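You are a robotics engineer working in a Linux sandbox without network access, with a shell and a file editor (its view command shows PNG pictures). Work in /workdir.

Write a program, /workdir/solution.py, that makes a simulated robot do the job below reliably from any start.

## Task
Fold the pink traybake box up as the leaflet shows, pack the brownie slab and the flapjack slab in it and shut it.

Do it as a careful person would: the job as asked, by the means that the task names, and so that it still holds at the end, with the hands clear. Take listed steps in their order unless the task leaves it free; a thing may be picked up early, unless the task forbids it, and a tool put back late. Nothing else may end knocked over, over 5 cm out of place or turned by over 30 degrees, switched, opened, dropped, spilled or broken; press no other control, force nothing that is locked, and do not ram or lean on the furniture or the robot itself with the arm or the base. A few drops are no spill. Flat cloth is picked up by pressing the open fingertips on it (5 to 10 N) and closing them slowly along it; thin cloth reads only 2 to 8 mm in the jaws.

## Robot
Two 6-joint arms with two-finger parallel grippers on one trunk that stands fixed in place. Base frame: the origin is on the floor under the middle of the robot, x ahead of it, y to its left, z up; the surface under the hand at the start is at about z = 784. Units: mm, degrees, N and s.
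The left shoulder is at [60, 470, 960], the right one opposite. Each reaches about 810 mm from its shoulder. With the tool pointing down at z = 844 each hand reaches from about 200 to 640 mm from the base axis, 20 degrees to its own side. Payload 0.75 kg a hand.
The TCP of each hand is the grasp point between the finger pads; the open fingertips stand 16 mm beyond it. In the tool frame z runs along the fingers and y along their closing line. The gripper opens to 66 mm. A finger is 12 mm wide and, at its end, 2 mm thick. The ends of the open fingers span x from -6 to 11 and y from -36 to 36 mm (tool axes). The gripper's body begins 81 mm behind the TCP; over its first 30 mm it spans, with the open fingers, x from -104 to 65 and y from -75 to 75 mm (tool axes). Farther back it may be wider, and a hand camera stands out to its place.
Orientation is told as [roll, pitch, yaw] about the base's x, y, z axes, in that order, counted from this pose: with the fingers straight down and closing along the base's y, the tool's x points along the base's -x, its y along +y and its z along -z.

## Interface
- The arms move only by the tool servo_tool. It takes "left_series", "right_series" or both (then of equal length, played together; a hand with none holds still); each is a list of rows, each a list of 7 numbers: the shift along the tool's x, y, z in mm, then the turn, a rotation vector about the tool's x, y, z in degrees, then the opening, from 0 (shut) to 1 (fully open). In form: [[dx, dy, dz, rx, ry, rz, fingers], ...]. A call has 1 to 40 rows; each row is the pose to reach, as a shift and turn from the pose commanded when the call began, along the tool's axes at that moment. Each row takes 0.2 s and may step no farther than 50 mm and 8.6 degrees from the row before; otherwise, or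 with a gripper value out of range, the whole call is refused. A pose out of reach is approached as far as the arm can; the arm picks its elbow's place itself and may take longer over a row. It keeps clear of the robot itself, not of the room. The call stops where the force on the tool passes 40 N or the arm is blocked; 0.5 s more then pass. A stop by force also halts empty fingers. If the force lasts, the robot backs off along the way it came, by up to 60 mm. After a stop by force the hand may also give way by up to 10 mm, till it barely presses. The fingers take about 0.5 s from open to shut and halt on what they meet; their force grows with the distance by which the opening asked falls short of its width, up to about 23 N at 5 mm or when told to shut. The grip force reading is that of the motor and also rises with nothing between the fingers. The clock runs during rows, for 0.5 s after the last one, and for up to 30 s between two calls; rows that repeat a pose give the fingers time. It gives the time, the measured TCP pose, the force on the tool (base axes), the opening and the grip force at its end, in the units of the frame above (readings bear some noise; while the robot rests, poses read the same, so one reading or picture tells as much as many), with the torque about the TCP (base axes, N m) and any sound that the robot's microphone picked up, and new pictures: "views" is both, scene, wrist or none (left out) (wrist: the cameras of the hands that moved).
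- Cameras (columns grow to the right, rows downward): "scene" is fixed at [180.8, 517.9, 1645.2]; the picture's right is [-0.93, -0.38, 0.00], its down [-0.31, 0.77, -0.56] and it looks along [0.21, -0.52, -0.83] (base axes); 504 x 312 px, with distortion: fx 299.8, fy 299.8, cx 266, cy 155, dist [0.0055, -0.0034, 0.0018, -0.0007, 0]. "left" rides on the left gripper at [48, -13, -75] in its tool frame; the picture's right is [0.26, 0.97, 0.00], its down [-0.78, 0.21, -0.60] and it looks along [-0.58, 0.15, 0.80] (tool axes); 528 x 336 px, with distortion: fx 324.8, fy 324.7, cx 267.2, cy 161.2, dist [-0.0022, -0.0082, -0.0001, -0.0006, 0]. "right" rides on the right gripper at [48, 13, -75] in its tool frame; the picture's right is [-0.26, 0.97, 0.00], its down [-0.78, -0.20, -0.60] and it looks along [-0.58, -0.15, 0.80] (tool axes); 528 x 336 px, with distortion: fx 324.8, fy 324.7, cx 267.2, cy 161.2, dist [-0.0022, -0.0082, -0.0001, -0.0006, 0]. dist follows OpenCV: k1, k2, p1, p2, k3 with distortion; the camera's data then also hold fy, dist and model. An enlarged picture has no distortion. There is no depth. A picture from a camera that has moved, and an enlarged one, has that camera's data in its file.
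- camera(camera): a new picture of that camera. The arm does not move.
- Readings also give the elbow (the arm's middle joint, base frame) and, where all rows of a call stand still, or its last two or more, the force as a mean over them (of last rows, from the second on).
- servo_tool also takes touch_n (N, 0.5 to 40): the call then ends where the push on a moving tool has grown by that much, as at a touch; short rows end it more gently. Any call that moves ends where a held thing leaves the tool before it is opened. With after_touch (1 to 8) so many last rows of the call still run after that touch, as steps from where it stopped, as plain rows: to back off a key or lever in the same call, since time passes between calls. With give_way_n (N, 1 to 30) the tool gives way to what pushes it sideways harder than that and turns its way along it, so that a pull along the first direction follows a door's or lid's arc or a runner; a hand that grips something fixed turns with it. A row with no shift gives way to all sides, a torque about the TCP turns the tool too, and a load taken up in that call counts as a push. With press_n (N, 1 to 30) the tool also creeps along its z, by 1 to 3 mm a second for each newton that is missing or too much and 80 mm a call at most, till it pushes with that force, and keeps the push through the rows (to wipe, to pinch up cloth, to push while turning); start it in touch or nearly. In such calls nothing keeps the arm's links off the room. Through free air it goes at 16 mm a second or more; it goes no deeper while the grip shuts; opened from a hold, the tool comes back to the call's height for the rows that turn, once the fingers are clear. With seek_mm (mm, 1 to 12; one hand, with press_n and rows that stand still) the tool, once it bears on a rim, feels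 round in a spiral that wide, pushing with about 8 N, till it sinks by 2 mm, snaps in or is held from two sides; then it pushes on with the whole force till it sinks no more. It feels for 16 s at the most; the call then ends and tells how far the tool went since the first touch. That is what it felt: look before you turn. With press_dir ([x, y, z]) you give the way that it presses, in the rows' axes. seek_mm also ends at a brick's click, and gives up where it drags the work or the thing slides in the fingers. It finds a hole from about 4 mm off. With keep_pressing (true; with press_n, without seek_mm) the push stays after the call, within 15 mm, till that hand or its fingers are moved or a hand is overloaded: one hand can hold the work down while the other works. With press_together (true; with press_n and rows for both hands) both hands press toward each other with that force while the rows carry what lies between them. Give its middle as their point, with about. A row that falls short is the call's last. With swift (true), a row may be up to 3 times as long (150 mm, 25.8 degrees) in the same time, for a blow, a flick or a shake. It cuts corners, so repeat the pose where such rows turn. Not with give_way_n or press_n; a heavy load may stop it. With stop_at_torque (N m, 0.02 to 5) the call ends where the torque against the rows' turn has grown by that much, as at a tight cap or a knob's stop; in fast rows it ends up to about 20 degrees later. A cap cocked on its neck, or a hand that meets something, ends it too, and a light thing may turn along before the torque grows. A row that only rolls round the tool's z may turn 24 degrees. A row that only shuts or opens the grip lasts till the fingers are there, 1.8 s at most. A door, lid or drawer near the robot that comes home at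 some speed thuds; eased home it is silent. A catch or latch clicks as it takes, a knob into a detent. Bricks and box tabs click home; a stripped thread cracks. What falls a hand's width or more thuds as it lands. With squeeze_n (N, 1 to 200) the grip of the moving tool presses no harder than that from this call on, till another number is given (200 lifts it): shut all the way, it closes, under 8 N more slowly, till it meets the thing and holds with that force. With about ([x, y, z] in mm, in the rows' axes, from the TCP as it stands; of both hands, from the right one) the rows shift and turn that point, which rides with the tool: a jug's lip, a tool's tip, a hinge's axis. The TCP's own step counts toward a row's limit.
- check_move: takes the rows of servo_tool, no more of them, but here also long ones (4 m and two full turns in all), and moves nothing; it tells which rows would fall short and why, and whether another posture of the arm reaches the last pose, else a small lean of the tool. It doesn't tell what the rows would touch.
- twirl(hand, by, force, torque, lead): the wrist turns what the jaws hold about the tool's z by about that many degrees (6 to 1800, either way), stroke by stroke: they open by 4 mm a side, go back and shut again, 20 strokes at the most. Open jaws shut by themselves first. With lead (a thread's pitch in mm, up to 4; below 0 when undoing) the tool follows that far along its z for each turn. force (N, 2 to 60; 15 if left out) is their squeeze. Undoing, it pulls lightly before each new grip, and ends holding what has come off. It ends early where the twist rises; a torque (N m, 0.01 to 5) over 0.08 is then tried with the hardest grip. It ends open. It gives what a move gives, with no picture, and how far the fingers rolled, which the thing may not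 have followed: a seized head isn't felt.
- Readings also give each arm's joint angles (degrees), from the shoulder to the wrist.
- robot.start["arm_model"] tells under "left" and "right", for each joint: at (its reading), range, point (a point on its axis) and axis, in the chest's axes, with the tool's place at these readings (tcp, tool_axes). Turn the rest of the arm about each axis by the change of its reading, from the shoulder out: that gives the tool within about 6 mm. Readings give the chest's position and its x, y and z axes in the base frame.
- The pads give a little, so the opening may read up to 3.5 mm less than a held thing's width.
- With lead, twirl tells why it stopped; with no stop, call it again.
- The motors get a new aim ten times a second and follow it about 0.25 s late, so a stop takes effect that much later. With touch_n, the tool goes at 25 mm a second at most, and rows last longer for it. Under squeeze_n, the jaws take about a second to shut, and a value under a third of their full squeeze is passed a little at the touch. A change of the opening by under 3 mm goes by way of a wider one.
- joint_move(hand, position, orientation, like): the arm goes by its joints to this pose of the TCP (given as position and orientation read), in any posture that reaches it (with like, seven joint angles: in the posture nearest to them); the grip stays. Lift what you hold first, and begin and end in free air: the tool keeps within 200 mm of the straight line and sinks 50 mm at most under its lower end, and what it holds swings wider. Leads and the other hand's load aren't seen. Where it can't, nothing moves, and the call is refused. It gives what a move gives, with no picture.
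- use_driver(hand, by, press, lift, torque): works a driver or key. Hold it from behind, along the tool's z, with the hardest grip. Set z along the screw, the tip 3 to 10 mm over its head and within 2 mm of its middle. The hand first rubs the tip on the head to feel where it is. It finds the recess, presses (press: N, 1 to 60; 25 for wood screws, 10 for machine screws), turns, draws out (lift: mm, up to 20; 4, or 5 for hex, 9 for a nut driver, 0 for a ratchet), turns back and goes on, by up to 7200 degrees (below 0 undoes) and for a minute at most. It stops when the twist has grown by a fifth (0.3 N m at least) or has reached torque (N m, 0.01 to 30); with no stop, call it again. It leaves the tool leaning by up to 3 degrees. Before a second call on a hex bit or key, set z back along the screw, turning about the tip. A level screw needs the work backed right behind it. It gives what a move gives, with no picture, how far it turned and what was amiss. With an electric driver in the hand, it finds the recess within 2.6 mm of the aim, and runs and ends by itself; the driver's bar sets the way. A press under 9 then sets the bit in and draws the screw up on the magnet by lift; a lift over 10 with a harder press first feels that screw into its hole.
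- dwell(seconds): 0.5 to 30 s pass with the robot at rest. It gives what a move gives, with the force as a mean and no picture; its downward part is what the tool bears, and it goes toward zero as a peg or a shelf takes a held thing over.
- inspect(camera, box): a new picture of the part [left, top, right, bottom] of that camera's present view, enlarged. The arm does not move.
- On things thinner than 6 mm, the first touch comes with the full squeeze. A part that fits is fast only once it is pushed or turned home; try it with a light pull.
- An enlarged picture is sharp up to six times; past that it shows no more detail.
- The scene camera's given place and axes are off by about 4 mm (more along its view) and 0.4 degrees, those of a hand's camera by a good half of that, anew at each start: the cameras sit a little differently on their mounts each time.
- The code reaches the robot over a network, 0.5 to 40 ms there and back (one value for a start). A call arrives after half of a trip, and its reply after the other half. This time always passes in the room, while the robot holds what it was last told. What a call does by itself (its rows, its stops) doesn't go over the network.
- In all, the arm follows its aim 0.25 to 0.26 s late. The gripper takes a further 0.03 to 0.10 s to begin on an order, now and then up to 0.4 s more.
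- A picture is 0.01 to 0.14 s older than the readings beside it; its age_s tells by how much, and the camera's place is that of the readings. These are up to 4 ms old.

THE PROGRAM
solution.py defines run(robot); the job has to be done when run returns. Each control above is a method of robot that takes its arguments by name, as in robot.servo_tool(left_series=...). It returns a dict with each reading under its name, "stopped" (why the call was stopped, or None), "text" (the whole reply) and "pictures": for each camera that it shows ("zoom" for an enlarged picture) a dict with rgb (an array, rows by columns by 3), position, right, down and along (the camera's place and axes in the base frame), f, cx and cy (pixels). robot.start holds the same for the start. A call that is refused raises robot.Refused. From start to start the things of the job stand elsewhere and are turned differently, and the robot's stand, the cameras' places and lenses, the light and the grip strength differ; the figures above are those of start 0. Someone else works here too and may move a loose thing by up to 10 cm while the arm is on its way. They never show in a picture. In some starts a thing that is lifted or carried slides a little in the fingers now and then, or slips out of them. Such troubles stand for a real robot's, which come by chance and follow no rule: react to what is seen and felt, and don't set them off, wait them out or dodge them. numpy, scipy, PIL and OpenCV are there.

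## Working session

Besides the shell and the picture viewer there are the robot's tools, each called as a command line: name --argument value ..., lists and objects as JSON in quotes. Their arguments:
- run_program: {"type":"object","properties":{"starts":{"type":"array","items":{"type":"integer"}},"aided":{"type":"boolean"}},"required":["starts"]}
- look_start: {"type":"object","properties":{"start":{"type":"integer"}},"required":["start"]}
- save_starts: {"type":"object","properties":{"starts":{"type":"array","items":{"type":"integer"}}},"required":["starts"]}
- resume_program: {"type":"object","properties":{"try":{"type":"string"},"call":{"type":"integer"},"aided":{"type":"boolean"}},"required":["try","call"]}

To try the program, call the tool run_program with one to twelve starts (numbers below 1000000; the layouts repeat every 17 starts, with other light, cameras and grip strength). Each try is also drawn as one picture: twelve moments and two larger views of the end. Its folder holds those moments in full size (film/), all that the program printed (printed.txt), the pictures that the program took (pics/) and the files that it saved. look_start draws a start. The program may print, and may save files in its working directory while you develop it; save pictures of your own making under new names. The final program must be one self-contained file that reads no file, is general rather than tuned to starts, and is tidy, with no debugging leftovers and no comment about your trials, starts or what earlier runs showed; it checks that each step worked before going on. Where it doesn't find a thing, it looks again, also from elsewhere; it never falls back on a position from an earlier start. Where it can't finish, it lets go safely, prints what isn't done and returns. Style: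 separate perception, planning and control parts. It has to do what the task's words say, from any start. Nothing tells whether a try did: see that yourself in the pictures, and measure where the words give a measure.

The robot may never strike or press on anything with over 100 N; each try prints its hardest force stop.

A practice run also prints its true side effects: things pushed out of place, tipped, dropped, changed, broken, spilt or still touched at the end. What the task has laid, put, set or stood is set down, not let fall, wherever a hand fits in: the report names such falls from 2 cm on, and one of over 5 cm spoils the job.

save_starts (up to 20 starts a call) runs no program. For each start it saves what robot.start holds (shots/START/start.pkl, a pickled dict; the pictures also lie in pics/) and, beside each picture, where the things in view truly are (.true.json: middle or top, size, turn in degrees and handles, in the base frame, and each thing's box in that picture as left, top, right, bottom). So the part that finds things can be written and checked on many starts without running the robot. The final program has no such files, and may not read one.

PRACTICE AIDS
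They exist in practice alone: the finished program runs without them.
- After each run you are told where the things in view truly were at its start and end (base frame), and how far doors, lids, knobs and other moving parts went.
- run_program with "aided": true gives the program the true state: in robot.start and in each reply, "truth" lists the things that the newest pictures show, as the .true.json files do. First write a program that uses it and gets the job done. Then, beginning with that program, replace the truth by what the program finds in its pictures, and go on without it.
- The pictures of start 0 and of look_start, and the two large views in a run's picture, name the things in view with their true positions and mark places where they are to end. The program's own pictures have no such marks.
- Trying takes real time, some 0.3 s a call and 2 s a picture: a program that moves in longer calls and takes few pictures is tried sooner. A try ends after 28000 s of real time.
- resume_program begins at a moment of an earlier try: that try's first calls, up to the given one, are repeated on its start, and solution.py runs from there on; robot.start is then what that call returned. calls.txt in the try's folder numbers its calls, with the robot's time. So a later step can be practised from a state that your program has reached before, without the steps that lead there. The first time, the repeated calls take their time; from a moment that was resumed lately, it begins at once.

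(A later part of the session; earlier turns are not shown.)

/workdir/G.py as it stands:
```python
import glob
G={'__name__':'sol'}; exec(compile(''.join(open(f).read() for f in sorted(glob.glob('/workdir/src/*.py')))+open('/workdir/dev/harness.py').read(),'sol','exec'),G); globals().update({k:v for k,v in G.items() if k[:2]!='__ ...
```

```bash
cd /workdir && cat src/b_perception.py; head -12 runs/067_start124/out.txt | cut -c1-200
```

```text
# =============================================================================
# Perception
# =============================================================================

def ramp(values, zero, one):
    return np.clip((values - zero) / (one - zero), 0, 1)


class Camera:
    def __init__(self, data, frame):
        self.frame, self.size = frame, vec(*data["rgb"].shape[1::-1])
        self.focal, self.centre = vec(data["f"], data.get("fy", data["f"])), vec(data["cx"], data["cy"])
        self.distortion = data.get("dist", np.zeros(5))

    def project(self, points):
        local = self.frame.into(points)
        x, y = np.moveaxis(np.clip(local[..., :2] / np.maximum(local[..., 2:], 1e-3), -1.6, 1.6), -1, 0)
        k1, k2, p1, p2, k3 = self.distortion
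        r = x * x + y * y
        scale = 1 + r * (k1 + r * (k2 + r * k3))
        return np.stack([x * scale + 2 * p1 * x * y + p2 * (r + 2 * x * x),
                         y * scale + p1 * (r + 2 * y * y) + 2 * p2 * x * y], -1) * self.focal + self.centre

    def pixel_size(self, point):
        return np.linalg.norm(point - self.frame.p) / self.focal[0]


class Picture(Camera):
    """A picture with its camera's frame, its colours relative to white, and where the dark robot hides things."""

    def __init__(self, data, frame, doubt):
        """`doubt` tells by how much the camera may be off, in mm and in degrees about its PIVOT."""
        super().__init__(data, frame)
        self.doubt = doubt
        rgb = cv2.GaussianBlur(data["rgb"].astype("float32"), (0, 0), 0.6) + 6
        red, blue, self.light = np.log(rgb[..., 0] / rgb[..., 1]), np.log(rgb[..., 2] / rgb[..., 1]), rgb.mean(2)
        magenta = cv2.blur(red + blue, (5, 5))  # a warm or cold cast hardly changes this
        card = (magenta > 0.2) & (self.light > 50)
        grey = (np.abs(magenta) < 0.13) & (np.abs(red - blue) < 0.4) & (rgb.max(2) < 250)
        grey &= self.light >= np.percentile(self.light[grey], 60) if grey.any() else False
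        self.red, self.blue = (tint - (np.median(tint[grey]) if grey.any() else 0) for tint in (red, blue))
        pink = self.red + 1.5 * np.minimum(cv2.blur(self.blue, (3, 3)) + 0.03, 0)
        usual = (max(np.median(pink[card]), 0.15), np.median(self.light[card])) if card.sum() > 300 else (0.3, 150)
        pink, shade = pink / usual[0], self.light / usual[1]
        dark = (shade < 0.72) & (cv2.blur(pink, (3, 3)) < 0.7 + 0.3 * ramp(shade, 0.6, 0.4))
        self.pink = np.clip(pink, 0, 1)
        self.hidden = cv2.dilate(cv2.erode(dark.astype("float32"), np.ones((5, 5))), np.ones((11, 11)))


def sample(layer, pixels, outside=0.0):
    return ndimage.map_coordinates(layer, [pixels[..., 1], pixels[..., 0]], order=1, cval=outside)


def given_frame(data):
    u, _, v = np.linalg.svd(np.column_stack([data["right"], data["down"], data["along"]]))
    return Frame(vec(*data["position"]), u @ v)


PIVOT = 100 * EZ  # in a camera's axes; near the fingertips, for a hand's camera

# ---- following the box ------------------------------------------------------

def crease_along(name, a, b):
    """The crease that an edge of a panel lies along, or None for a cut edge."""
    for crease in CREASES:
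        parent, hinge, outward, _ = PANELS[crease]
        if name in (crease, parent) and np.abs((np.array([a, b]) - hinge) @ outward).max() < 1:
            return crease
    return None


def edges(outline):
    """Each edge of a polygon with the way out of it."""
    sense = np.sign(cv2.contourArea(outline.astype("float32"), True))
    corners = lifted(outline, 0)
    return [(a, b, sense * np.cross(unit(b - a), EZ)) for a, b in zip(corners, np.roll(corners, -1, 0))]


def _rim_table():
    """Points along the flat panels' edges: place, the way out of the card, panel, and whether it is a cut edge."""
    rows = []
    for index, (name, panel) in enumerate(PANELS.items()):
        for a, b, out in edges(panel.outline):
            length, crease = np.linalg.norm(b - a), crease_along(name, a, b)
            if length > 8 and crease in (None, name):
                rows += [(a + s * unit(b - a), out, index, not crease) for s in np.linspace(3, length - 3, int(length / 4))]
    return map(np.array, zip(*rows))


def _inner_points(outline):
    """A grid of points well inside a flat panel."""
    grid = product(*(np.arange(low + 6, high, 11) for low, high in zip(outline.min(0), outline.max(0))))
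    inside = [point for point in grid if cv2.pointPolygonTest(outline.astype("float32"), point, True) > 5]
    return lifted(np.reshape(inside, (-1, 2)), CARD / 2)


def _faces(name):
    """The planes that bound a flat panel: normals, distances, and which are pink, as cut edges aren't."""
    outline = PANELS[name].outline
    rows = [(out, out @ a, bool(crease_along(name, a, b))) for a, b, out in edges(outline[ConvexHull(outline).vertices])]
    return [np.array(part) for part in zip((EZ, CARD, True), (-EZ, 0, True), *rows)]


RIM, RIM_OUT, RIM_PANEL, RIM_CUT = _rim_table()
INNER = {name: _inner_points(panel.outline) for name, panel in PANELS.items()}
FACES = [_faces(name) for name in PANELS]
MOVED_BY = np.array([[hangs_on(name, crease) for crease in CREASES] for name in PANELS])
Rims = namedtuple("Rims", "points across along panel")


def cast(frames, eye, points):
    """For rays from the eye through points: at what part of that way they meet a panel, and whether it is pink there."""
    met, pink = np.full(points.shape[:-1], np.inf), np.zeros(points.shape[:-1], bool)
    for frame, (normals, distances, colours) in zip(frames, FACES):
        rates = (points - eye) @ (frame.R @ normals.T) + 1e-9
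        crossings = (distances - normals @ frame.into(eye)) / rates
        entries = np.where(rates < 0, crossings, -np.inf)
        entry = entries.max(-1)
        first = (entry > 0) & (entry < np.minimum(met, np.where(rates > 0, crossings, np.inf).min(-1)))
        met[first], pink[first] = entry[first], colours[entries[first].argmax(-1)]
    return met, pink


def visible_rims(box, picture, among=slice(None)):
    """The rim points at which a picture should show the pink end, with the ways across and along the rim."""
    frames = [box.frame.times(frame) for frame in panel_frames(box.angles).values()]
    eye, panel = picture.frame.p, RIM_PANEL[among]
    origins, axes = (np.array(part)[panel] for part in zip(*frames))
    normal, outward = axes[:, :, 2], np.einsum("nij,nj->ni", axes, RIM_OUT[among])
    middle = np.einsum("nij,nj->ni", axes, RIM[among] + CARD / 2 * EZ) + origins
    sight, distance = units(eye - middle), np.linalg.norm(eye - middle, axis=1)
    side, along = np.sign(np.sum(sight * normal, 1, keepdims=True)), np.cross(normal, outward)
    across = side * units(np.cross(along, sight))
    points = middle + CARD / 2 * np.where(RIM_CUT[among, None], side * normal, across)
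    blur = np.maximum(1.1 * distance / picture.focal[0], 1.2)[:, None] * across
    met, pink = cast(frames, eye, np.array([points - blur, points, points + blur]))
    keep = pink[0] & ~pink[2] & ((1 - met[1]) * distance < 4)
    return Rims(points[keep], across[keep], along[keep], panel[keep])


def find_rims(picture, rims, reach):
    """Where across each rim, within `reach` mm, the pink falls off most: offset, fall, and whether the place shows."""
    step = max(0.7 * picture.pixel_size(rims.points.mean(0)), 0.45) if len(rims.points) else 1.0
    count = int(reach / step) + 4
    offsets = np.arange(-count, count + 1) * step
    start, end, beside = picture.project(rims.points + np.array([0 * rims.along, rims.across, 1.3 * rims.along]))
    pixels = start[:, None] + offsets[:, None] * (end - start)[:, None]
    pink = np.mean([sample(picture.pink, pixels + k * (beside - start)[:, None]) for k in (-1, 0, 1)], 0)
    shows = sample(picture.hidden, pixels, 1.0) == 0
    fall, offsets = (pink[:, :-4] - pink[:, 4:]) * (shows[:, :-4] & shows[:, 4:]), offsets[2:-2]
    best = 1 + np.argmax((fall * (1 - 0.35 * (offsets / offsets[-1]) ** 2))[:, 1:-1], 1)
    before, peak, after = (fall[np.arange(len(fall)), best + k] for k in (-1, 0, 1))
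    offset = offsets[best] + step / 2 * np.clip((before - after) / np.minimum(before - 2 * peak + after, -1e-6), -2, 2)
    return offset, peak * (peak >= np.maximum(before, after)), shows[:, count - 2] & shows[:, count + 2]


def support(box, pictures, crease, among):
    """For each panel, how well the pictures bear out the chosen rims; the crease's own panel also has to look pink."""
    scores = np.zeros(len(PANELS))
    inner = box.frame.out(panel_frames(box.angles)[crease].out(INNER[crease]))
    for picture in pictures:
        pixels = picture.project(inner)
        bare = (sample(picture.pink, pixels) < 0.3) & (sample(picture.hidden, pixels, 1.0) == 0)
        scores[list(PANELS).index(crease)] -= 0.3 * bare.sum()
        rims = visible_rims(box, picture, among)
        offset, fall, shows = find_rims(picture, rims, 2.5)
        np.add.at(scores, rims.panel, (np.minimum(fall, 0.6) / (1 + (offset / 4) ** 2) - 0.2) * shows)
    return dict(zip(PANELS, scores))


def search_angle(box, pictures, crease):
    """Tries all angles of one crease; the inner wall's takes the narrow wall top along."""
    def turned(by):
        share = 0.45 * (crease == "inner wall")
        return box._replace(angles={**box.angles, crease: box.angles[crease] + (1 - share) * by,
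                                    "wall top": box.angles["wall top"] + share * by})

    def merit(by, among):
        scores = support(turned(by), pictures, crease, among)
        farther_out = [name for name in PANELS if name != crease and hangs_on(name, crease)]
        scores.update({name: max(scores[name], -1) for name in farther_out})  # these may stand at other angles
        return sum(scores.values()) - min(abs(by) / 10, 2)

    now = box.angles[crease] + box.angles["wall top"] * (crease == "inner wall")
    low, high = (-3, 98) if PANELS[crease].parent == "base" else (-40, 125)
    high = {"inner wall": 185, "back wall": 94, "lid": 100}.get(crease, high)
    turns = np.array([by for by in np.arange(-210, 210, 3.5) if low < now + by < high or by == 0])
    merits = np.array([merit(by, MOVED_BY[RIM_PANEL, CREASES.index(crease)]) for by in turns])
    peaks = sorted(np.flatnonzero(merits == ndimage.maximum_filter1d(merits, 7)), key=lambda i: -merits[i])[:3]
    # All rims judge between the best angles, since a panel also hides some.
    return turned(max(turns[peaks], key=lambda by: merit(by, slice(None))))


def search_place(box, pictures, reach):
    """Tries places and turns of the whole box within `reach` mm, on ever finer grids."""
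    step = reach / 6
    while True:
        grid = np.array(list(product(range(-6, 7), range(-6, 7), [0]))) * step
        turns = np.arange(-5, 6) * step / 3.3
        scores = np.zeros((len(turns), len(grid)))
        for picture in pictures:
            rims = visible_rims(box, picture)
            pairs = rims.points[::3] - box.frame.p + np.multiply.outer([-0.8 * step, 0.8 * step], rims.across[::3])
            for score, by in zip(scores, turns):
                pixels = picture.project(pairs[:, None] @ about_z(by).T + grid[:, None] + box.frame.p)
                inner, outer = sample(picture.pink, pixels)
                score += np.sum((inner - outer - 0.1) * (sample(picture.hidden, pixels[1], 1.0) == 0), 1)
        i, j = np.unravel_index(np.argmax(scores - np.linalg.norm(grid, axis=1) / reach), scores.shape)
        box = box._replace(frame=Frame(box.frame.p + grid[j], about_z(turns[i]) @ box.frame.R))
        if step < 4:
            return box
        step /= 2.7


Fit = namedtuple("Fit", "box covariance shown matched")


def fit(box, pictures, doubts, reaches=(7, 4, 2.5, 2.5)):
    """Moves the box, its creases and the pictures' frames till the rims lie on the edges that the pictures show.

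    `doubts` are the spreads of the box's x, y and yaw and of each crease. The result tells the covariance of these
    and of each picture's shift and turn, and for each panel how many rim points showed and how many matched.
    """
    spreads = np.concatenate([doubts] + [np.repeat(picture.doubt, 3) for picture in pictures])
    change = np.zeros(len(spreads))
    for reach in reaches:
        rows, offsets, noises, panels, shown = [], [], [], [], np.zeros(len(PANELS))
        frames = [box.frame.times(frame) for frame in panel_frames(box.angles).values()][1:]
        hinges = [(frame.out(PANELS[name].hinge), frame.R @ np.cross(PANELS[name].outward, EZ))
                  for name, frame in zip(CREASES, frames)]
        for i, picture in enumerate(pictures):
            rims = visible_rims(box, picture)
            offset, fall, shows = find_rims(picture, rims, reach)
            lever = [np.radians(np.cross(rims.points - origin, rims.across)) @ axis
                     for origin, axis in [(box.frame.p, EZ), *hinges, (picture.frame.out(PIVOT), np.eye(3))]]
            row = np.zeros((len(offset), len(spreads)))
            row[:, :len(doubts)] = np.column_stack([rims.across[:, :2], lever[0], np.transpose(lever[1:-1]) * MOVED_BY[rims.panel]])
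            row[:, len(doubts) + 6 * i:][:, :6] = -np.column_stack([rims.across, lever[-1]])
            found = fall > 0.25
            rows.append(row[found]), offsets.append(offset[found]), panels.append(rims.panel[found])
            noises.append(0.4 + 0.5 * np.linalg.norm(rims.points[found] - picture.frame.p, axis=1) / picture.focal[0])
            shown += np.bincount(rims.panel[shows | found], minlength=len(PANELS))
        rows, offsets, noises, panels = map(np.concatenate, (rows, offsets, noises, panels))
        step = np.zeros(len(spreads))
        for width in np.geomspace(reach, max(reach / 5, 0.8), 6):
            weights = 1 / noises ** 2 / (1 + ((offsets - rows @ step) / width) ** 2) ** 2
            covariance = np.linalg.inv(rows.T * weights @ rows + np.diag(spreads ** -2.0))
            step = covariance @ (rows.T * weights @ offsets - change / spreads ** 2)
        change += step
        box = Box(Frame(box.frame.p + (*step[:2], 0), about_z(step[2]) @ box.frame.R),
                  {name: box.angles[name] + by for name, by in zip(CREASES, step[3:])})
        for picture, (shift, tilt) in zip(pictures, step[len(doubts):].reshape(-1, 2, 3)):
            pivot, R = picture.frame.out(PIVOT), turn(tilt)
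            picture.frame = Frame(pivot + shift - R @ pivot, R).times(picture.frame)
    matched = np.bincount(panels[np.abs(offsets - rows @ step) < 1.5 * noises], minlength=len(PANELS))
    return Fit(box, covariance, shown, matched)


def convincing(result):
    return result.matched.sum() > max(40, 0.55 * result.shown.sum())


def follow(box, pictures, changed):
    """The box as the pictures show it, after the given creases have been worked on; None if it isn't near its place."""
    doubts = np.r_[6, 6, 3, [10 if name in changed else 0.5 + 3 * (abs(box.angles[name]) > 3) for name in CREASES]]
    best = None
    for reach in (15, 130):
        guess = search_place(box, pictures, reach)
        for crease in changed:
            guess = guess if crease == "wall top" else search_angle(guess, pictures, crease)
        result = fit(guess, [copy(picture) for picture in pictures], doubts)
        if best is None or result.matched.sum() > 1.15 * best.matched.sum():
            best = result
        if best.matched.sum() > max(80, 0.72 * best.shown.sum()):
            break
    return best if convincing(best) else None


def follow_likeliest(boxes, pictures, changed):
    """As `follow`, from whichever of several guesses the pictures bear out best."""
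    results = filter(None, (follow(box, pictures, changed) for box in boxes))
    return max(results, key=lambda result: 3 * result.matched.sum() - result.shown.sum(), default=None)


# ---- finding the blank and the slabs ----------------------------------------

def table_grid(step):
    """Points, by x and y, over all of the table that the arms may reach."""
    return np.stack(np.meshgrid(np.arange(150, 800, step), np.arange(-450, 700, step), TABLE_Z, indexing="ij"), -1)[:, :, 0]


def find_blank(pictures):
    """The flat blank, wherever it lies, or None."""
    step = 6.0
    grid = table_grid(step)
    views = [(picture, picture.project(grid)) for picture in pictures]
    pink = sum((sample(picture.pink, pixels) - 0.4) * (1 - sample(picture.hidden, pixels, 1.0)) for picture, pixels in views)
    places = []
    for yaw in range(-180, 180, 4):
        shape = np.zeros((117, 117), "float32")
        for panel in PANELS.values():
            corners = lifted(panel.outline, 0) @ about_z(yaw).T
            cv2.fillPoly(shape, [np.round(corners[:, 1::-1] / step + 58).astype("int32")], 1)
        scores = cv2.filter2D(pink.astype("float32"), -1, shape, borderType=cv2.BORDER_CONSTANT)
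        places.append((scores.max(), *grid.reshape(-1, 3)[scores.argmax(), :2], yaw))
    result = follow(Box(Frame.on_table(*max(places)[1:]), dict.fromkeys(CREASES, 0.0)), pictures, ())
    return result and result.box


def slab_colours(picture, name):
    """How much each pixel looks like a slab's paper band, and like its cake."""
    red, blue = cv2.blur(picture.red, (3, 3)), cv2.blur(picture.blue, (3, 3))
    if name == "flapjack":
        return ramp(red, -0.05, -0.22), ramp(blue, -0.15, -0.38) * ramp(red, 0, 0.1)
    bright = ramp(picture.light / np.percentile(picture.light, 92), 0.45, 0.65)
    return (cv2.morphologyEx(bright * ramp(np.abs(red), 0.3, 0.18), cv2.MORPH_CLOSE, np.ones((5, 5))),
            (1 - bright) * (0.3 + 0.7 * ramp(red - blue, 0.08, 0.22)) * ramp(red + 2 * blue, 0.5, 0.3))


def slab_likeness(picture, colours, origins, R, step):
    """For slabs at these origins: how like a slab its band and its two ends look, and how unlike it the ground round it."""
    half = SLAB / 2
    x, y = (part.ravel() for part in np.meshgrid(*(np.linspace(0.7 - size, size - 0.7, int(2 * size / step)) for size in half[:2])))
    top = np.column_stack([x, y, np.full(len(x), SLAB[2])])
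    ring = rim_points(np.array([(1, 1), (-1, 1), (-1, -1), (1, -1)]) * (half[:2] + step / 2), step)
    eye = (picture.frame.p - origins.mean(0)) @ R
    facing_eye = np.any((np.abs(ring) > half[:2]) & (np.sign(ring) * (eye[:2] - ring) > 0), 1)
    ring = np.column_stack([ring, SLAB[2] * ~facing_eye])
    band, cake = colours

    def mean(layer, points):
        return sample(layer, picture.project(points @ R.T + origins[:, None]), 0.5).mean(1)

    return np.array([mean(band, top[np.abs(y) < BAND / 2]), mean(cake, top[y > BAND / 2]), mean(cake, top[y < -BAND / 2]),
                     1 - mean(cake, ring)])


def fit_slab(picture, name, slab, least=0.4):
    """Moves and turns a slab in its plane till it fits a picture; None if it doesn't."""
    colours = [cv2.GaussianBlur(layer, (0, 0), 1.0 / picture.pixel_size(slab.p)) for layer in slab_colours(picture, name)]
    shifts = np.array(list(product(range(-2, 3), range(-2, 3), [0])))
    for step in (5, 2.5, 1.2, 0.6):
        origins, turns = slab.out(shifts * step), [slab.R @ about_z(by * step) for by in range(-2, 3)]
        likeness = np.array([slab_likeness(picture, colours, origins, R, 3.0).T for R in turns])
        i, j = np.unravel_index(np.argmax(likeness @ (2, 1, 1, 1)), likeness.shape[:2])
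        slab = Frame(origins[j], turns[i])
    return slab if likeness[i, j].min() > least and likeness[i, j].mean() > least + 0.2 else None


def find_slab(picture, name):
    """A slab that lies flat anywhere in a picture, or None."""
    band, cake = colours = slab_colours(picture, name)
    grid = table_grid(6.0)
    pixels = picture.project(grid + SLAB[2] * EZ)
    likely = (cv2.blur(sample(band, pixels), (5, 5)) > 0.6) & (cv2.blur(sample(cake, pixels), (19, 19)) > 0.07)
    if not likely.any():
        return None
    origins, yaws = grid[likely], np.arange(-90, 90, 10)
    scores = np.array([slab_likeness(picture, colours, origins, about_z(yaw), 11.0).prod(0) for yaw in yaws])
    i, j = np.unravel_index(scores.argmax(), scores.shape)
    return fit_slab(picture, name, Frame(origins[j], about_z(yaws[i])), 0.55)


# ---- calibrating the arms on the flat blank ---------------------------------

View = namedtuple("View", "hand joints picture place")


def locate_camera(picture, blank, reach):
    """Moves a picture's frame till it fits the flat blank; gives the covariance of its shift and turn, or None."""
    picture.frame = blank.frame.times(search_place(blank, [picture], reach).frame.inverse()).times(picture.frame)
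    result = fit(blank, [picture], np.full(3 + len(CREASES), 1e-3), (min(reach / 2, 12), 6, 4, 2.5, 2.5))
    return result.covariance[-6:, -6:] if convincing(result) else None


def calibrate(views, blanks, models):
    """The arm models and the blank's places that explain the hands' views of it best, and the views that agree."""
    count = len(ArmModel.USUAL)
    usual = np.r_[ArmModel.USUAL, ArmModel.USUAL, np.ravel([(*blank.frame.p[:2], blank.frame.yaw) for blank in blanks])]
    spread = np.r_[ArmModel.SPREAD, ArmModel.SPREAD, [12, 12, 2] * len(blanks)]
    values = np.r_[models["left"].errors, models["right"].errors, usual[2 * count:]]
    scatter = np.diag(np.repeat([0.7, 0.18], 3) ** 2)

    def unpack(x):
        return ({hand: ArmModel(hand, x[i * count:][:count]) for i, hand in enumerate(HANDS)},
                [blank._replace(frame=Frame.on_table(*place)) for blank, place in zip(blanks, x[2 * count:].reshape(-1, 3))])

    def misses(x):
        arms, places = unpack(x)
        rows = [np.zeros(0)]
        for view, seen, weight in located:
            told, seen = arms[view.hand].camera(view.joints), places[view.place].frame.times(seen)
            rows.append(weight @ np.r_[seen.out(PIVOT) - told.out(PIVOT), turn_of(seen.R @ told.R.T)])
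        return np.concatenate(rows)

    for reach in (50, 10):
        located = []
        for view in views:
            view.picture.frame = models[view.hand].camera(view.joints)
            covariance = locate_camera(view.picture, blanks[view.place], reach)
            if covariance is not None:
                located.append((view, blanks[view.place].frame.inverse().times(view.picture.frame),
                                np.linalg.inv(np.linalg.cholesky(covariance + scatter))))
        start = misses(values)
        slopes = np.transpose([(misses(values + 0.01 * step) - start) / 0.01 for step in np.diag(spread)])
        for width in np.geomspace(20, 4, 8):
            miss = misses(values)
            sizes = np.linalg.norm(miss.reshape(-1, 6), axis=1)
            weighted = slopes.T / np.repeat(1 + (sizes / width) ** 2, 6)
            values = values - spread * np.linalg.solve(weighted @ slopes + np.eye(len(values)),
                                                       weighted @ miss + (values - usual) / spread)
        models, blanks = unpack(values)
    return models, blanks, [view for (view, _, _), size in zip(located, sizes) if size < 5]
== survey 0 t0
  cal 7+5/16 (385 41 -20.3) [ 1.5 -2.5 -0.3]
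  74 survey b none
  74 survey f (240 -156 -32.2) ERR[-2.6  1.1  0.  -0.2] tilt 0
== square_up 74 t109
  78 hold (385 42 -20.3)
  87 drag (393 174 -3.2)
  cal 14+10/28 (395 174 -3.2) [ 2.4 -4.6 -0.6]
  cal 19+16/40 (395 174 -3.3) [ 2.5 -5.  -0.6]
== start_creases 228 t355
  243 pinch NS=12
  255 pinch FS=12
```

```bash
cd /workdir && cat sl.py se.py sv.py lv.py; ls runs/067_start124/pics | grep -E '^4[23]'
```

```text
"""sl.py : collect all slab fits of runs into slabs.pkl (picture data, frame, name, guess, truth)"""
import sys,glob,pickle,lv,numpy as np
out=[]
for d in sorted(sum([glob.glob('runs/%03d_start*'%int(r)) for r in sys.argv[1:]],[])):
    L=pickle.load(open(d+'/log.pkl','rb')); last={}
    for e in L:
        for t in e['r'].get('truth') or []:
            if 'slab' in t['name']: last[t['name']]=t
        if 'slab' in e: out.append(dict(run=d[5:8]+'_'+d.split('start')[1],n=e['n'],at=e['at'].split('/')[-1],data=next(iter(e['r']['pictures'].values())),s=e['slab'],truth=dict(last),seen=[t['name'] for t in e['r'].get('truth') or []]))
pickle.dump(out,open('slabs.pkl','wb')); print(len(out))
"""se.py: offline slab fits"""
from G import *
S=pickle.load(open('slabs.pkl','rb')); bad=0
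GA={}
for e in S:
    r=e['run']
    if r not in GA: GA[r]=thaw(list(pickle.load(open('runs/%s_start%s/ckpt.pkl'%tuple(r.split('_')),'rb')).values())[-1][1],None).gauge
    s=thaw(e['s'],None); t=e['truth'].get(s['name']+' slab')
    if not t or s['name']+' slab' not in e['seen']: continue
    g=GA[r].times(Frame(np.array(t['centre'])-9*EZ,about_z(t['yaw']-90))); p=Picture(e['data'],s['frame'],(1,1))
    px=p.project(g.out(SLAB_CORNERS+18*EZ)); inside=np.all((px>0)&(px<p.size),1).sum()
    f=find_slab(p,s['name']) if e['at'] in('pack_slab','survey') else fit_slab(p,s['name'],s['slab'],0.3 if e['at'] in('carry','set_down') else 0.45)
    err=f and np.r_[(f.p-g.p)[:2],wrap(f.yaw-g.yaw,180)]
    if f is None or np.abs(err).max()>5: print(r,e['n'],e['at'][:6],s['name'][0],'scene' if p.frame.p[2]>1300 else 'hand',inside,'none' if f is None else err,end='; ')
"""sv.py RUN:N ... : show slab pictures with the colour layers and the true outline"""
from G import *
import lv
S=pickle.load(open('slabs.pkl','rb')); ims=[]
for a in sys.argv[1:]:
    r,n=a.split(':'); r=r.rjust(len(r.split('_')[1])+4,'0')
    e=[e for e in S if e['run']==r and e['n']==int(n)][0]; s=thaw(e['s'],None); p=Picture(e['data'],s['frame'],(1,1))
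    b,c=slab_colours(p,s['name']); t=e['truth'].get(s['name']+' slab'); m=(255*np.dstack([c,b,0*c])).astype('uint8'); rgb=e['data']['rgb']
    g=Frame(np.array(t['centre'])-9*EZ,about_z(t['yaw']-90)) if t else s['slab']
    cv2.polylines(m,[p.project(g.out(SLAB_CORNERS+18*EZ)).astype('int32')],True,(255,255,255),1)
    if p.frame.p[2]>1300:
        x,y=np.clip(p.project(g.p)-(110,70),0,p.size-(220,140)).astype(int); rgb,m=rgb[y:y+140,x:x+220],m[y:y+140,x:x+220]
    ims+=[cv2.resize(x,(264,168),interpolation=cv2.INTER_AREA) for x in (rgb,m)]
lv.tile(ims,4)
"""lv.py RUN [from to] [-cN] [-sS] [-k cam] : montage of logged pictures -> pics/m.png"""
import sys,glob,pickle,cv2,numpy as np
def load(run):
    d=sorted(glob.glob('/workdir/runs/*'))[-1] if run=='last' else glob.glob('/workdir/runs/%03d_start%s'%(int(str(run).split('_')[0]),(str(run).split('_')+['*'])[1]))[0]
    f=glob.glob(d+'/**/log.pkl',recursive=True)[0]
    return pickle.load(open(f,'rb'))
def tile(ims,cols,out='/workdir/pics/m.png'):
    H=max(i.shape[0] for i in ims);W=max(i.shape[1] for i in ims)
    cols=min(cols,len(ims)); rows=(len(ims)+cols-1)//cols
    o=np.zeros((H*rows,W*cols,3),np.uint8)
    for k,i in enumerate(ims): o[k//cols*H:k//cols*H+i.shape[0],k%cols*W:k%cols*W+i.shape[1]]=i
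    cv2.imwrite(out,o[:,:,::-1])
if __name__=='__main__':
    o={x[1]:x[2:] for x in sys.argv[1:] if x.startswith('-')}; a=[x for x in sys.argv[1:] if not x.startswith('-')]
    L=load(a[0]); lo,hi=(int(a[1]),int(a[2])) if len(a)>2 else (0,1e9)
    ims=[]
    for e in L:
        for c,p in (e['r'].get('pictures') or {}).items():
            if lo<=e['n']<=hi and ('k' not in o or c in o['k'].split(',')) and ('t' not in o or any(t in e['tag'] for t in o['t'].split(','))):
                im=p['rgb']
                if 'r' in o and p['position'][2]<1300: im=im[::-1,::-1]
                im=(255*(im/255.)**float(o.get('g',0.8))).astype('uint8')
                s=float(o.get('s',1))
                im=cv2.resize(im,None,fx=s,fy=s,interpolation=cv2.INTER_AREA if s<1 else cv2.INTER_CUBIC)
                cv2.putText(im,'%d %s %s'%(e['n'],c,e['tag']),(3,14),0,0.5,(255,255,0),1); ims.append(im)
    print(len(ims)); tile(ims,int(o.get('c',3)),'/workdir/pics/%s.png'%o.get('o','m'))
424_zoom.json
424_zoom.png
425_left.json
425_left.png
428_zoom.json
428_zoom.png
429_left.json
429_left.png
439_zoom.json
439_zoom.png
```

```bash
cd /workdir && python3 lv.py 67_124 428 430 -c2 -s0.9; cat G.py; cat dev/harness.py
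```

```text
2
import glob
G={'__name__':'sol'}; exec(compile(''.join(open(f).read() for f in sorted(glob.glob('/workdir/src/*.py')))+open('/workdir/dev/harness.py').read(),'sol','exec'),G); globals().update({k:v for k,v in G.items() if k[:2]!='__'})


# ---------------- dev harness ----------------
from scipy.optimize import least_squares
import pickle, base64, zlib, sys, traceback
np.set_printoptions(precision=1, suppress=True, linewidth=200)
LOG = []; CKPT = {}
def freeze(x):
    if isinstance(x, Proxy): return ('@robot',)
    if isinstance(x, tuple) and hasattr(x, '_fields'): return ('@nt', type(x).__name__, [freeze(v) for v in x])
    if isinstance(x, dict): return {k: freeze(v) for k, v in x.items() if k not in ('pictures', 'truth')}
    if isinstance(x, list): return [freeze(v) for v in x]
    if type(x).__name__ in globals() and hasattr(x, '__dict__'): return ('@ob', type(x).__name__, freeze(x.__dict__))
    return x
def thaw(x, robot):
    if isinstance(x, tuple) and x and isinstance(x[0], str):
        if x[0] == '@robot': return robot
        if x[0] == '@nt': return globals()[x[1]](*[thaw(v, robot) for v in x[2]])
        if x[0] == '@ob':
            o = object.__new__(globals()[x[1]]); o.__dict__.update(thaw(x[2], robot)); return o
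    if isinstance(x, dict): return {k: thaw(v, robot) for k, v in x.items()}
    if isinstance(x, list): return [thaw(v, robot) for v in x]
    return x
def tname(n): return n.replace('pink traybake box ', '').replace('pink traybake box', 'base').replace('left', 'near').replace('right', 'far').replace('lid ', '')
def short(n): return ''.join(w[0] for w in n.split()).upper() if n not in ('flap', 'front wall') else n[:2].upper()
CENTRE = {'base': (0, 0), 'near front ear': (-111, -102.7), 'far front ear': (111, -102.7), 'near back ear': (-111, 102.6), 'far back ear': (111, 102.6), 'inner wall': (0, -171.8), 'wall top': (0, -139.1), 'front wall': (0, -106.2), 'near side': (-111.1, 0), 'far side': (111.1, 0), 'near wing': (-99.4, 210.7), 'far wing': (99.4, 210.7), 'back wall': (0, 106.2), 'lid': (0, 207.3), 'flap': (0, 303.5)}
def true_state(truth, old):
    T = {tname(t['name']): t for t in truth}
    ang = {n: T[n]['now'] if n in T and 'now' in T[n] else old.get(n, 0.) for n in PANELS if n != 'base'}
    F = panel_frames(ang); ns = [n for n in CENTRE if n in T]
    if len(ns) < 3: return None, ang, T
    a = np.array([complex(*F[n].out([*CENTRE[n], 1.4])[:2]) for n in ns]); b = np.array([complex(*T[n]['centre'][:2]) for n in ns])
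    r = np.sum((b - b.mean()) * np.conj(a - a.mean())); r /= abs(r); c = b.mean() - r * a.mean()
    x = [c.real, c.imag, np.degrees(np.angle(r))]
    miss = [n for n in ang if n not in T and any(PANELS[m].parent == n or PANELS.get(PANELS[m].parent or 'base').parent == n for m in ns)]
    if miss:
        def res(v):
            F = panel_frames({**ang, **dict(zip(miss, v[3:]))}); B = Frame.on_table(*v[:3])
            return np.r_[np.concatenate([B.out(F[n].out([*CENTRE[n], 1.4])) - T[n]['centre'] for n in ns]), 0.01 * (v[3:] - [ang[n] for n in miss])]
        x = least_squares(res, x + [ang[n] for n in miss]).x; ang.update(zip(miss, x[3:]))
    return Frame.on_table(*x[:3]), ang, T
def pose_text(f): return '(%.0f %.0f %.1f)' % (*f.p[:2], f.yaw)
class Proxy:
    def __init__(s, robot, n): s._r = robot; s.n = n; s.start = robot.start; s.Refused = robot.Refused; s.job = None; s.tag = ''; s.truth = {}
    def __getattr__(s, name):
        def call(**kw):
            r = getattr(s._r, name)(**kw); s.n += 1
            if name not in ('camera', 'inspect'): s.truth = {}
            s.truth.update({t['name']: t for t in r.get('truth') or [] if r.get('pictures')})
            LOG.append({'n': s.n, 'tag': s.tag, 'call': name, 'kw': kw, 'r': dict(r), 'at': where()})
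            if r.get('heard'): print('  SOUND', s.n, r['heard'])
            if r.get('stopped') or 'out of reach' in r.get('text', ''): print('  STOP', s.n, where(), [l[:110] for l in r['text'].split('\n') if 'reach' in l or 'stopped' in l])
            return r
        return call
def where(): return '/'.join([f.name for f in traceback.extract_stack() if f.name in vars(Job) or f.name in ('stroke', 'hold', 'grip_wall', 'hover', 'rise', 'back_off', 'settle')][-3:])
def truth_now(job):
    tr = list(job.rig.robot.truth.values())
    if not tr: return None, None, {}
    box, ang, T = true_state(tr, job.__dict__.setdefault('true_angles', {})); job.true_angles = ang
    return box and job.__dict__.get('gauge', Frame(np.zeros(3), np.eye(3))).times(box), ang, T
def peek(job):
    old = dict(job.__dict__.get('true_angles', {})); job.eyes.scene(job.frame.out(box_corners(job.angles))); box, ang, T = truth_now(job)
    if box: print('  %d peek %s %s' % (job.rig.robot.n, pose_text(box), ' '.join('%s=%.0f' % (short(n), a) for n, a in ang.items() if abs(a - old.get(n, 0)) > 1)))
_follow = follow; _likeliest = follow_likeliest; JOB = []
def follow_likeliest(boxes, pictures, changed):
    frames = [p.frame for p in pictures]; r = _likeliest(boxes, pictures, changed); box = boxes[-1]
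    if not JOB or 'find_blank' in where(): return r
    job = JOB[0]; old = dict(job.__dict__.get('true_angles', {})); tb, ang, T = truth_now(job); n = job.rig.robot.n
    LOG[-1]['look'] = freeze(dict(box=box, boxes=boxes, frames=frames, changed=changed, true=(tb and Box(tb, ang)), got=r and r.box))
    if not r: print('  %d LOST' % n); return Fit(Box(tb, {c: ang[c] if c in T else box.angles[c] for c in CREASES}), 0, 0, 0) if USE_TRUTH and tb else r
    f, a = r.box; sd = dict(zip(CREASES, np.sqrt(np.diag(r.covariance))[3:])); o = ''
    if tb:
        e = np.r_[(f.p - tb.p)[:2], wrap(f.yaw - tb.yaw)]
        if np.abs(e * (1, 1, 2)).max() > 2.5: o += ' ERR%s' % e
        for c in CREASES:
            if c in changed[-1:] or abs(ang[c] - old.get(c, 0)) > 3 or (abs(a[c] - ang[c]) > 5 and c not in job.fixed and c in T and (c in changed or abs(a[c] - box.angles[c]) > 2)):
                o += ' %s=%.0f%s' % (short(c), ang[c], '' if c in T else '?') + ('(%+.0f~%.0f)' % (a[c] - ang[c], sd[c]) if abs(a[c] - ang[c]) > 2.5 and c not in job.fixed else '')
    else: o += ''.join(' %s=%.0f~%.0f' % (short(c), a[c], sd[c]) for c in CREASES if c in changed or abs(a[c] - box.angles[c]) > 4)
    if r.matched.sum() < 0.65 * r.shown.sum(): o += ' poor%d/%d' % (r.matched.sum(), r.shown.sum())
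    if off_place(f, job.__dict__.get('told', Frame.on_table(0, 0, 0))) > 0.5: o = ' ' + pose_text(f) + o; job.told = f
    if o: print('  %d %s%s' % (n, where().split('/')[-1][:8], o))
    if USE_TRUTH and tb: r = r._replace(box=Box(f if np.abs(e * (1, 1, 2)).max() < 4 else tb, {c: ang[c] if c in T and abs(ang[c] - a[c]) > 4 else a[c] for c in CREASES}))
    return r
_calibrate = calibrate
def calibrate(views, blanks, models):
    m, b, v = _calibrate(views, blanks, models)
    if JOB:
        job = JOB[0]; job.__dict__.pop('gauge', None); tb = truth_now(job)[0]
        if tb: job.gauge = b[-1].frame.times(tb.inverse())
        print('  cal %d+%d/%d' % (*[sum(x.hand == h for x in v) for h in HANDS], len(views)), pose_text(b[-1].frame), tb and np.r_[(b[-1].frame.p - tb.p)[:2], b[-1].frame.yaw - tb.yaw])
        LOG[-1]['cal'] = freeze(dict(models=m, blanks=b))
    return m, b, v
_fit_slab = fit_slab
def fit_slab(picture, name, slab, least=0.4):
    f = _fit_slab(picture, name, slab, least)
    if JOB:
        job = JOB[0]; t = job.rig.robot.truth.get(name + ' slab'); LOG[-1]['slab'] = freeze(dict(frame=picture.frame, name=name, slab=slab, got=f))
        o = 'none' if not f else pose_text(job.frame.inverse().times(f))
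        if t and f:
            g = job.gauge.times(Frame(np.array(t['centre']) - 9 * EZ, about_z(t['yaw'] - 90))); e = np.r_[f.p - g.p, wrap(f.yaw - g.yaw, 180)]
            if np.abs(e).max() > 2.5 or t.get('tilt', 0) > 3: o += ' ERR%s tilt %s' % (e, t.get('tilt'))
            elif 'set_down' not in where(): return f
        print('  %d %s %s %s' % (job.rig.robot.n, where().split('/')[-1][:8], name[0], o))
    return f
_move = Rig.move
TRACE = []
def noisy_move(rig, left=None, right=None, **k):
    n = max(len(left or []), len(right or [])); job = JOB[0]
    if n > 1 and not DRY and where().split('/')[-1] in TRACE and 'swing' not in {f.name for f in traceback.extract_stack()}:
        for i in range(n):
            _move(rig, left and [left[min(i, len(left) - 1)]], right and [right[min(i, len(right) - 1)]], **k)
            for h, p in zip(HANDS, (left, right)):
                a = rig.arms[h]
                if p: print('  %s%s e%s' % (h[0], job.frame.into(a.tips.p).round().astype(int), ((a.tips.p - a.pose.p) @ job.frame.R).round().astype(int)), end='')
            peek(job)
        return
    _move(rig, left, right, **k)
    if DRY: return
    LOG[-1]['arms'] = {h: dict(p=job.frame.into(a.tips.p), e=(a.tips.p - a.pose.p) @ job.frame.R, F=a.pose.force @ job.frame.R, w=a.width) for (h, a), p in zip(rig.arms.items(), (left, right)) if p}
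    for h, a in LOG[-1]['arms'].items():
        if np.abs(a['e']).max() > VERBOSE and a['p'][2] < 140: print('  %d %s %s %s err %s w%.0f' % (rig.robot.n, where().split('/')[-1][:8], h[0], a['p'].round().astype(int), a['e'].round().astype(int), a['w']))
Rig.move = noisy_move
USE_TRUTH = False; DRY = False; VERBOSE = 12; BLOB = None
ALL = 'survey square_up start_creases fold_sides fold_ears right_sides raise_front lock_front pack fold_lid_panels raise_back shut back_off'.split(); STEPS = ALL
def run(robot):
    so = sys.stdout
    if not DRY: sys.stdout = open('out.txt', 'w', 1)
    try:
        if BLOB:
            n, st = pickle.loads(zlib.decompress(base64.b64decode(BLOB))); rb = Proxy(robot, n); job = thaw(st, rb); job.eyes.rig = job.rig
            if 'fixed' not in job.__dict__: job.fixed = LOCKED if job.__dict__.pop('locked') else {}; job.angles.update(job.fixed)
        else:
            rb = Proxy(robot, 0); job = Job(rb)
        JOB[:] = [job]
        for step in STEPS:
            name = step if isinstance(step, str) else step.__name__; rb.tag = name
            print('==', name, rb.n, 't%.0f' % job.rig.reply['clock'])
            getattr(job, step)() if isinstance(step, str) else step(job)
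            if not DRY: v = job.views; job.views = []; CKPT[name] = (rb.n, freeze(job)); job.views = v
        print('== end', rb.n, 't%.0f' % job.rig.reply['clock'])
    except Exception as e:
        print('EXC', repr(e), [(f.name, f.lineno) for f in traceback.extract_tb(e.__traceback__)][1:])
        if not DRY: peek(job)
    finally:
        if not DRY: pickle.dump(LOG, open('log.pkl', 'wb')); pickle.dump(CKPT, open('ckpt.pkl', 'wb')); sys.stdout.close(); sys.stdout = so
```

View /workdir/pics/m.png

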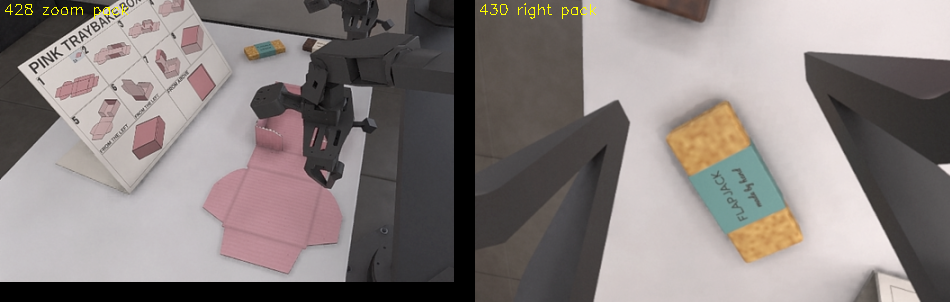

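```bash
cd /workdir && python3 sl.py 62 63 64 65 66 67 && time python3 se.py; echo; grep -h -E "Trouble|LOST|EXC|none" runs/067_start*/out.txt | sort | uniq -c | sort -rn | head -20
```

```text
318
065_100 379 pack_s b scene 4 none; 065_101 377 pack_s b scene 4 none; 065_101 405 pack_s f scene 4 [-3.5  5.3  1.3]; 065_102 69 survey f scene 4 none; 065_102 358 pack_s b scene 4 none; 065_103 378 pack_s b scene 4 none; 065_103 422 carry f hand 2 [ -4.9 -10.1  -1.1]; 065_104 392 pack_s b scene 4 none; 065_105 68 survey f scene 4 none; 065_105 411 pack_s b scene 4 none; 065_105 414 pack_s b hand 0 none; 065_105 415 pack_s b scene 4 none; 065_105 417 pack_s b hand 4 none; 065_105 418 pack_s b scene 4 none; 065_105 420 pack_s b hand 0 none; 065_105 421 pack_s b scene 4 none; 065_106 68 survey b scene 4 [1.5 8.  0.8]; 065_106 377 pack_s b scene 4 none; 065_106 405 pack_s f scene 4 none; 065_107 75 survey f scene 4 [-2.8  6.  -0.6]; 065_107 386 pack_s b scene 4 [77.7 34.4 30.7]; 065_107 388 sight_ b hand 2 none; 065_107 401 pack_s b scene 4 [77.9 34.7 30.8]; 065_107 403 sight_ b hand 2 none; 065_107 416 pack_s b scene 4 [77.9 34.7 30.8]; 065_107 418 sight_ b hand 2 none; 065_107 431 pack_s b scene 4 [77.9 34.7 30.8]; 065_107 433 sight_ b hand 2 none; 065_107 446 pack_s b scene 4 [77.9 34.7 30.8]; 065_107 448 sight_ b hand 1 none; 065_107 461 pack_s b scene 4 [77.9 34.7 30.8]; 065_107 463 sight_ b hand 2 none; 065_109 376 pack_s b scene 4 none; 065_110 76 survey f scene 4 [-1.2  6.3 -0.5]; 065_110 387 pack_s b scene 4 none; 065_110 415 pack_s f scene 4 [-0.6 11.1 -2.4]; 065_111 72 survey f scene 4 [-10.4  16.7   1.9]; 065_111 355 pack_s b scene 4 none; 065_111 383 pack_s f scene 4 [-3.5  5.5 -1.2]; 066_105 68 survey f scene 4 none; 066_106 68 survey b scene 4 [0.4 7.8 0.7]; 066_107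 75 survey f scene 4 [-3.5  5.6 -0.1]; 066_110 76 survey f scene 4 [-1.4 12.1  0.7]; 066_73 75 survey f scene 4 [-8.2 17.1 -4.3]; 066_76 71 survey b scene 4 none; 067_113 362 pack_s b scene 4 none; 067_115 349 pack_s b scene 4 none; 067_115 351 pack_s b hand 3 none; 067_115 352 pack_s b scene 4 none; 067_116 81 survey b scene 4 none; 067_116 403 sight_ f hand 2 none; 067_121 70 survey f scene 4 [-0.9  7.  -0.1]; 067_121 350 pack_s b scene 4 [ 0.1  5.5 -3. ]; 067_122 358 pack_s b scene 4 none; 067_122 385 pack_s f scene 4 [-2.8  6.2  0.9]; 067_123 346 pack_s b scene 4 none; 067_124 428 pack_s b scene 4 [80.  31.6 30.9]; 067_124 430 sight_ b hand 1 none; 067_124 443 pack_s b scene 4 [80.  31.6 30.9]; 067_124 445 sight_ b hand 1 none; 067_124 458 pack_s b scene 4 [80.5 31.8 30.8]; 067_124 460 sight_ b hand 1 none; 067_124 473 pack_s b scene 4 [80.  31.6 30.9]; 067_124 475 sight_ b hand 1 none; 067_124 488 pack_s b scene 4 [80.  31.6 30.9]; 067_124 490 sight_ b hand 1 none; 067_124 503 pack_s b scene 4 [80.6 31.8 30.9]; 067_124 505 sight_ b hand 1 none; 067_125 357 pack_s b scene 4 none; 067_126 361 pack_s b scene 4 none; 067_127 70 survey f scene 4 none; 067_127 351 pack_s b scene 4 none; 067_127 378 pack_s f scene 4 [-0.2  9.3  0.8]; 
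      6 Trouble while trying to pack the brownie: the brownie isn't where it was
      2   505 sight_sl b none
      2   490 sight_sl b none
      2   475 sight_sl b none
      2   460 sight_sl b none
      2   445 sight_sl b none
      2   430 sight_sl b none
      2   351 pack_sla b none
      1 Trouble while trying to pack the flapjack: the flapjack isn't where it was
      1 Trouble while trying to pack the brownie: the brownie has been moved
      1 EXC Failure("couldn't pack the brownie") [('pack', 1808), ('ensure', 1410)]
      1   81 survey b none
      1   74 survey b none
      1   70 survey f none
      1   70 survey b none
      1   403 sight_sl f none
      1   370 sight_sl b none
      1   362 pack_sla b none
      1   361 pack_sla b none
      1   358 pack_sla b none
real	0m50.508s
user	0m48.424s
sys	0m1.390s
```

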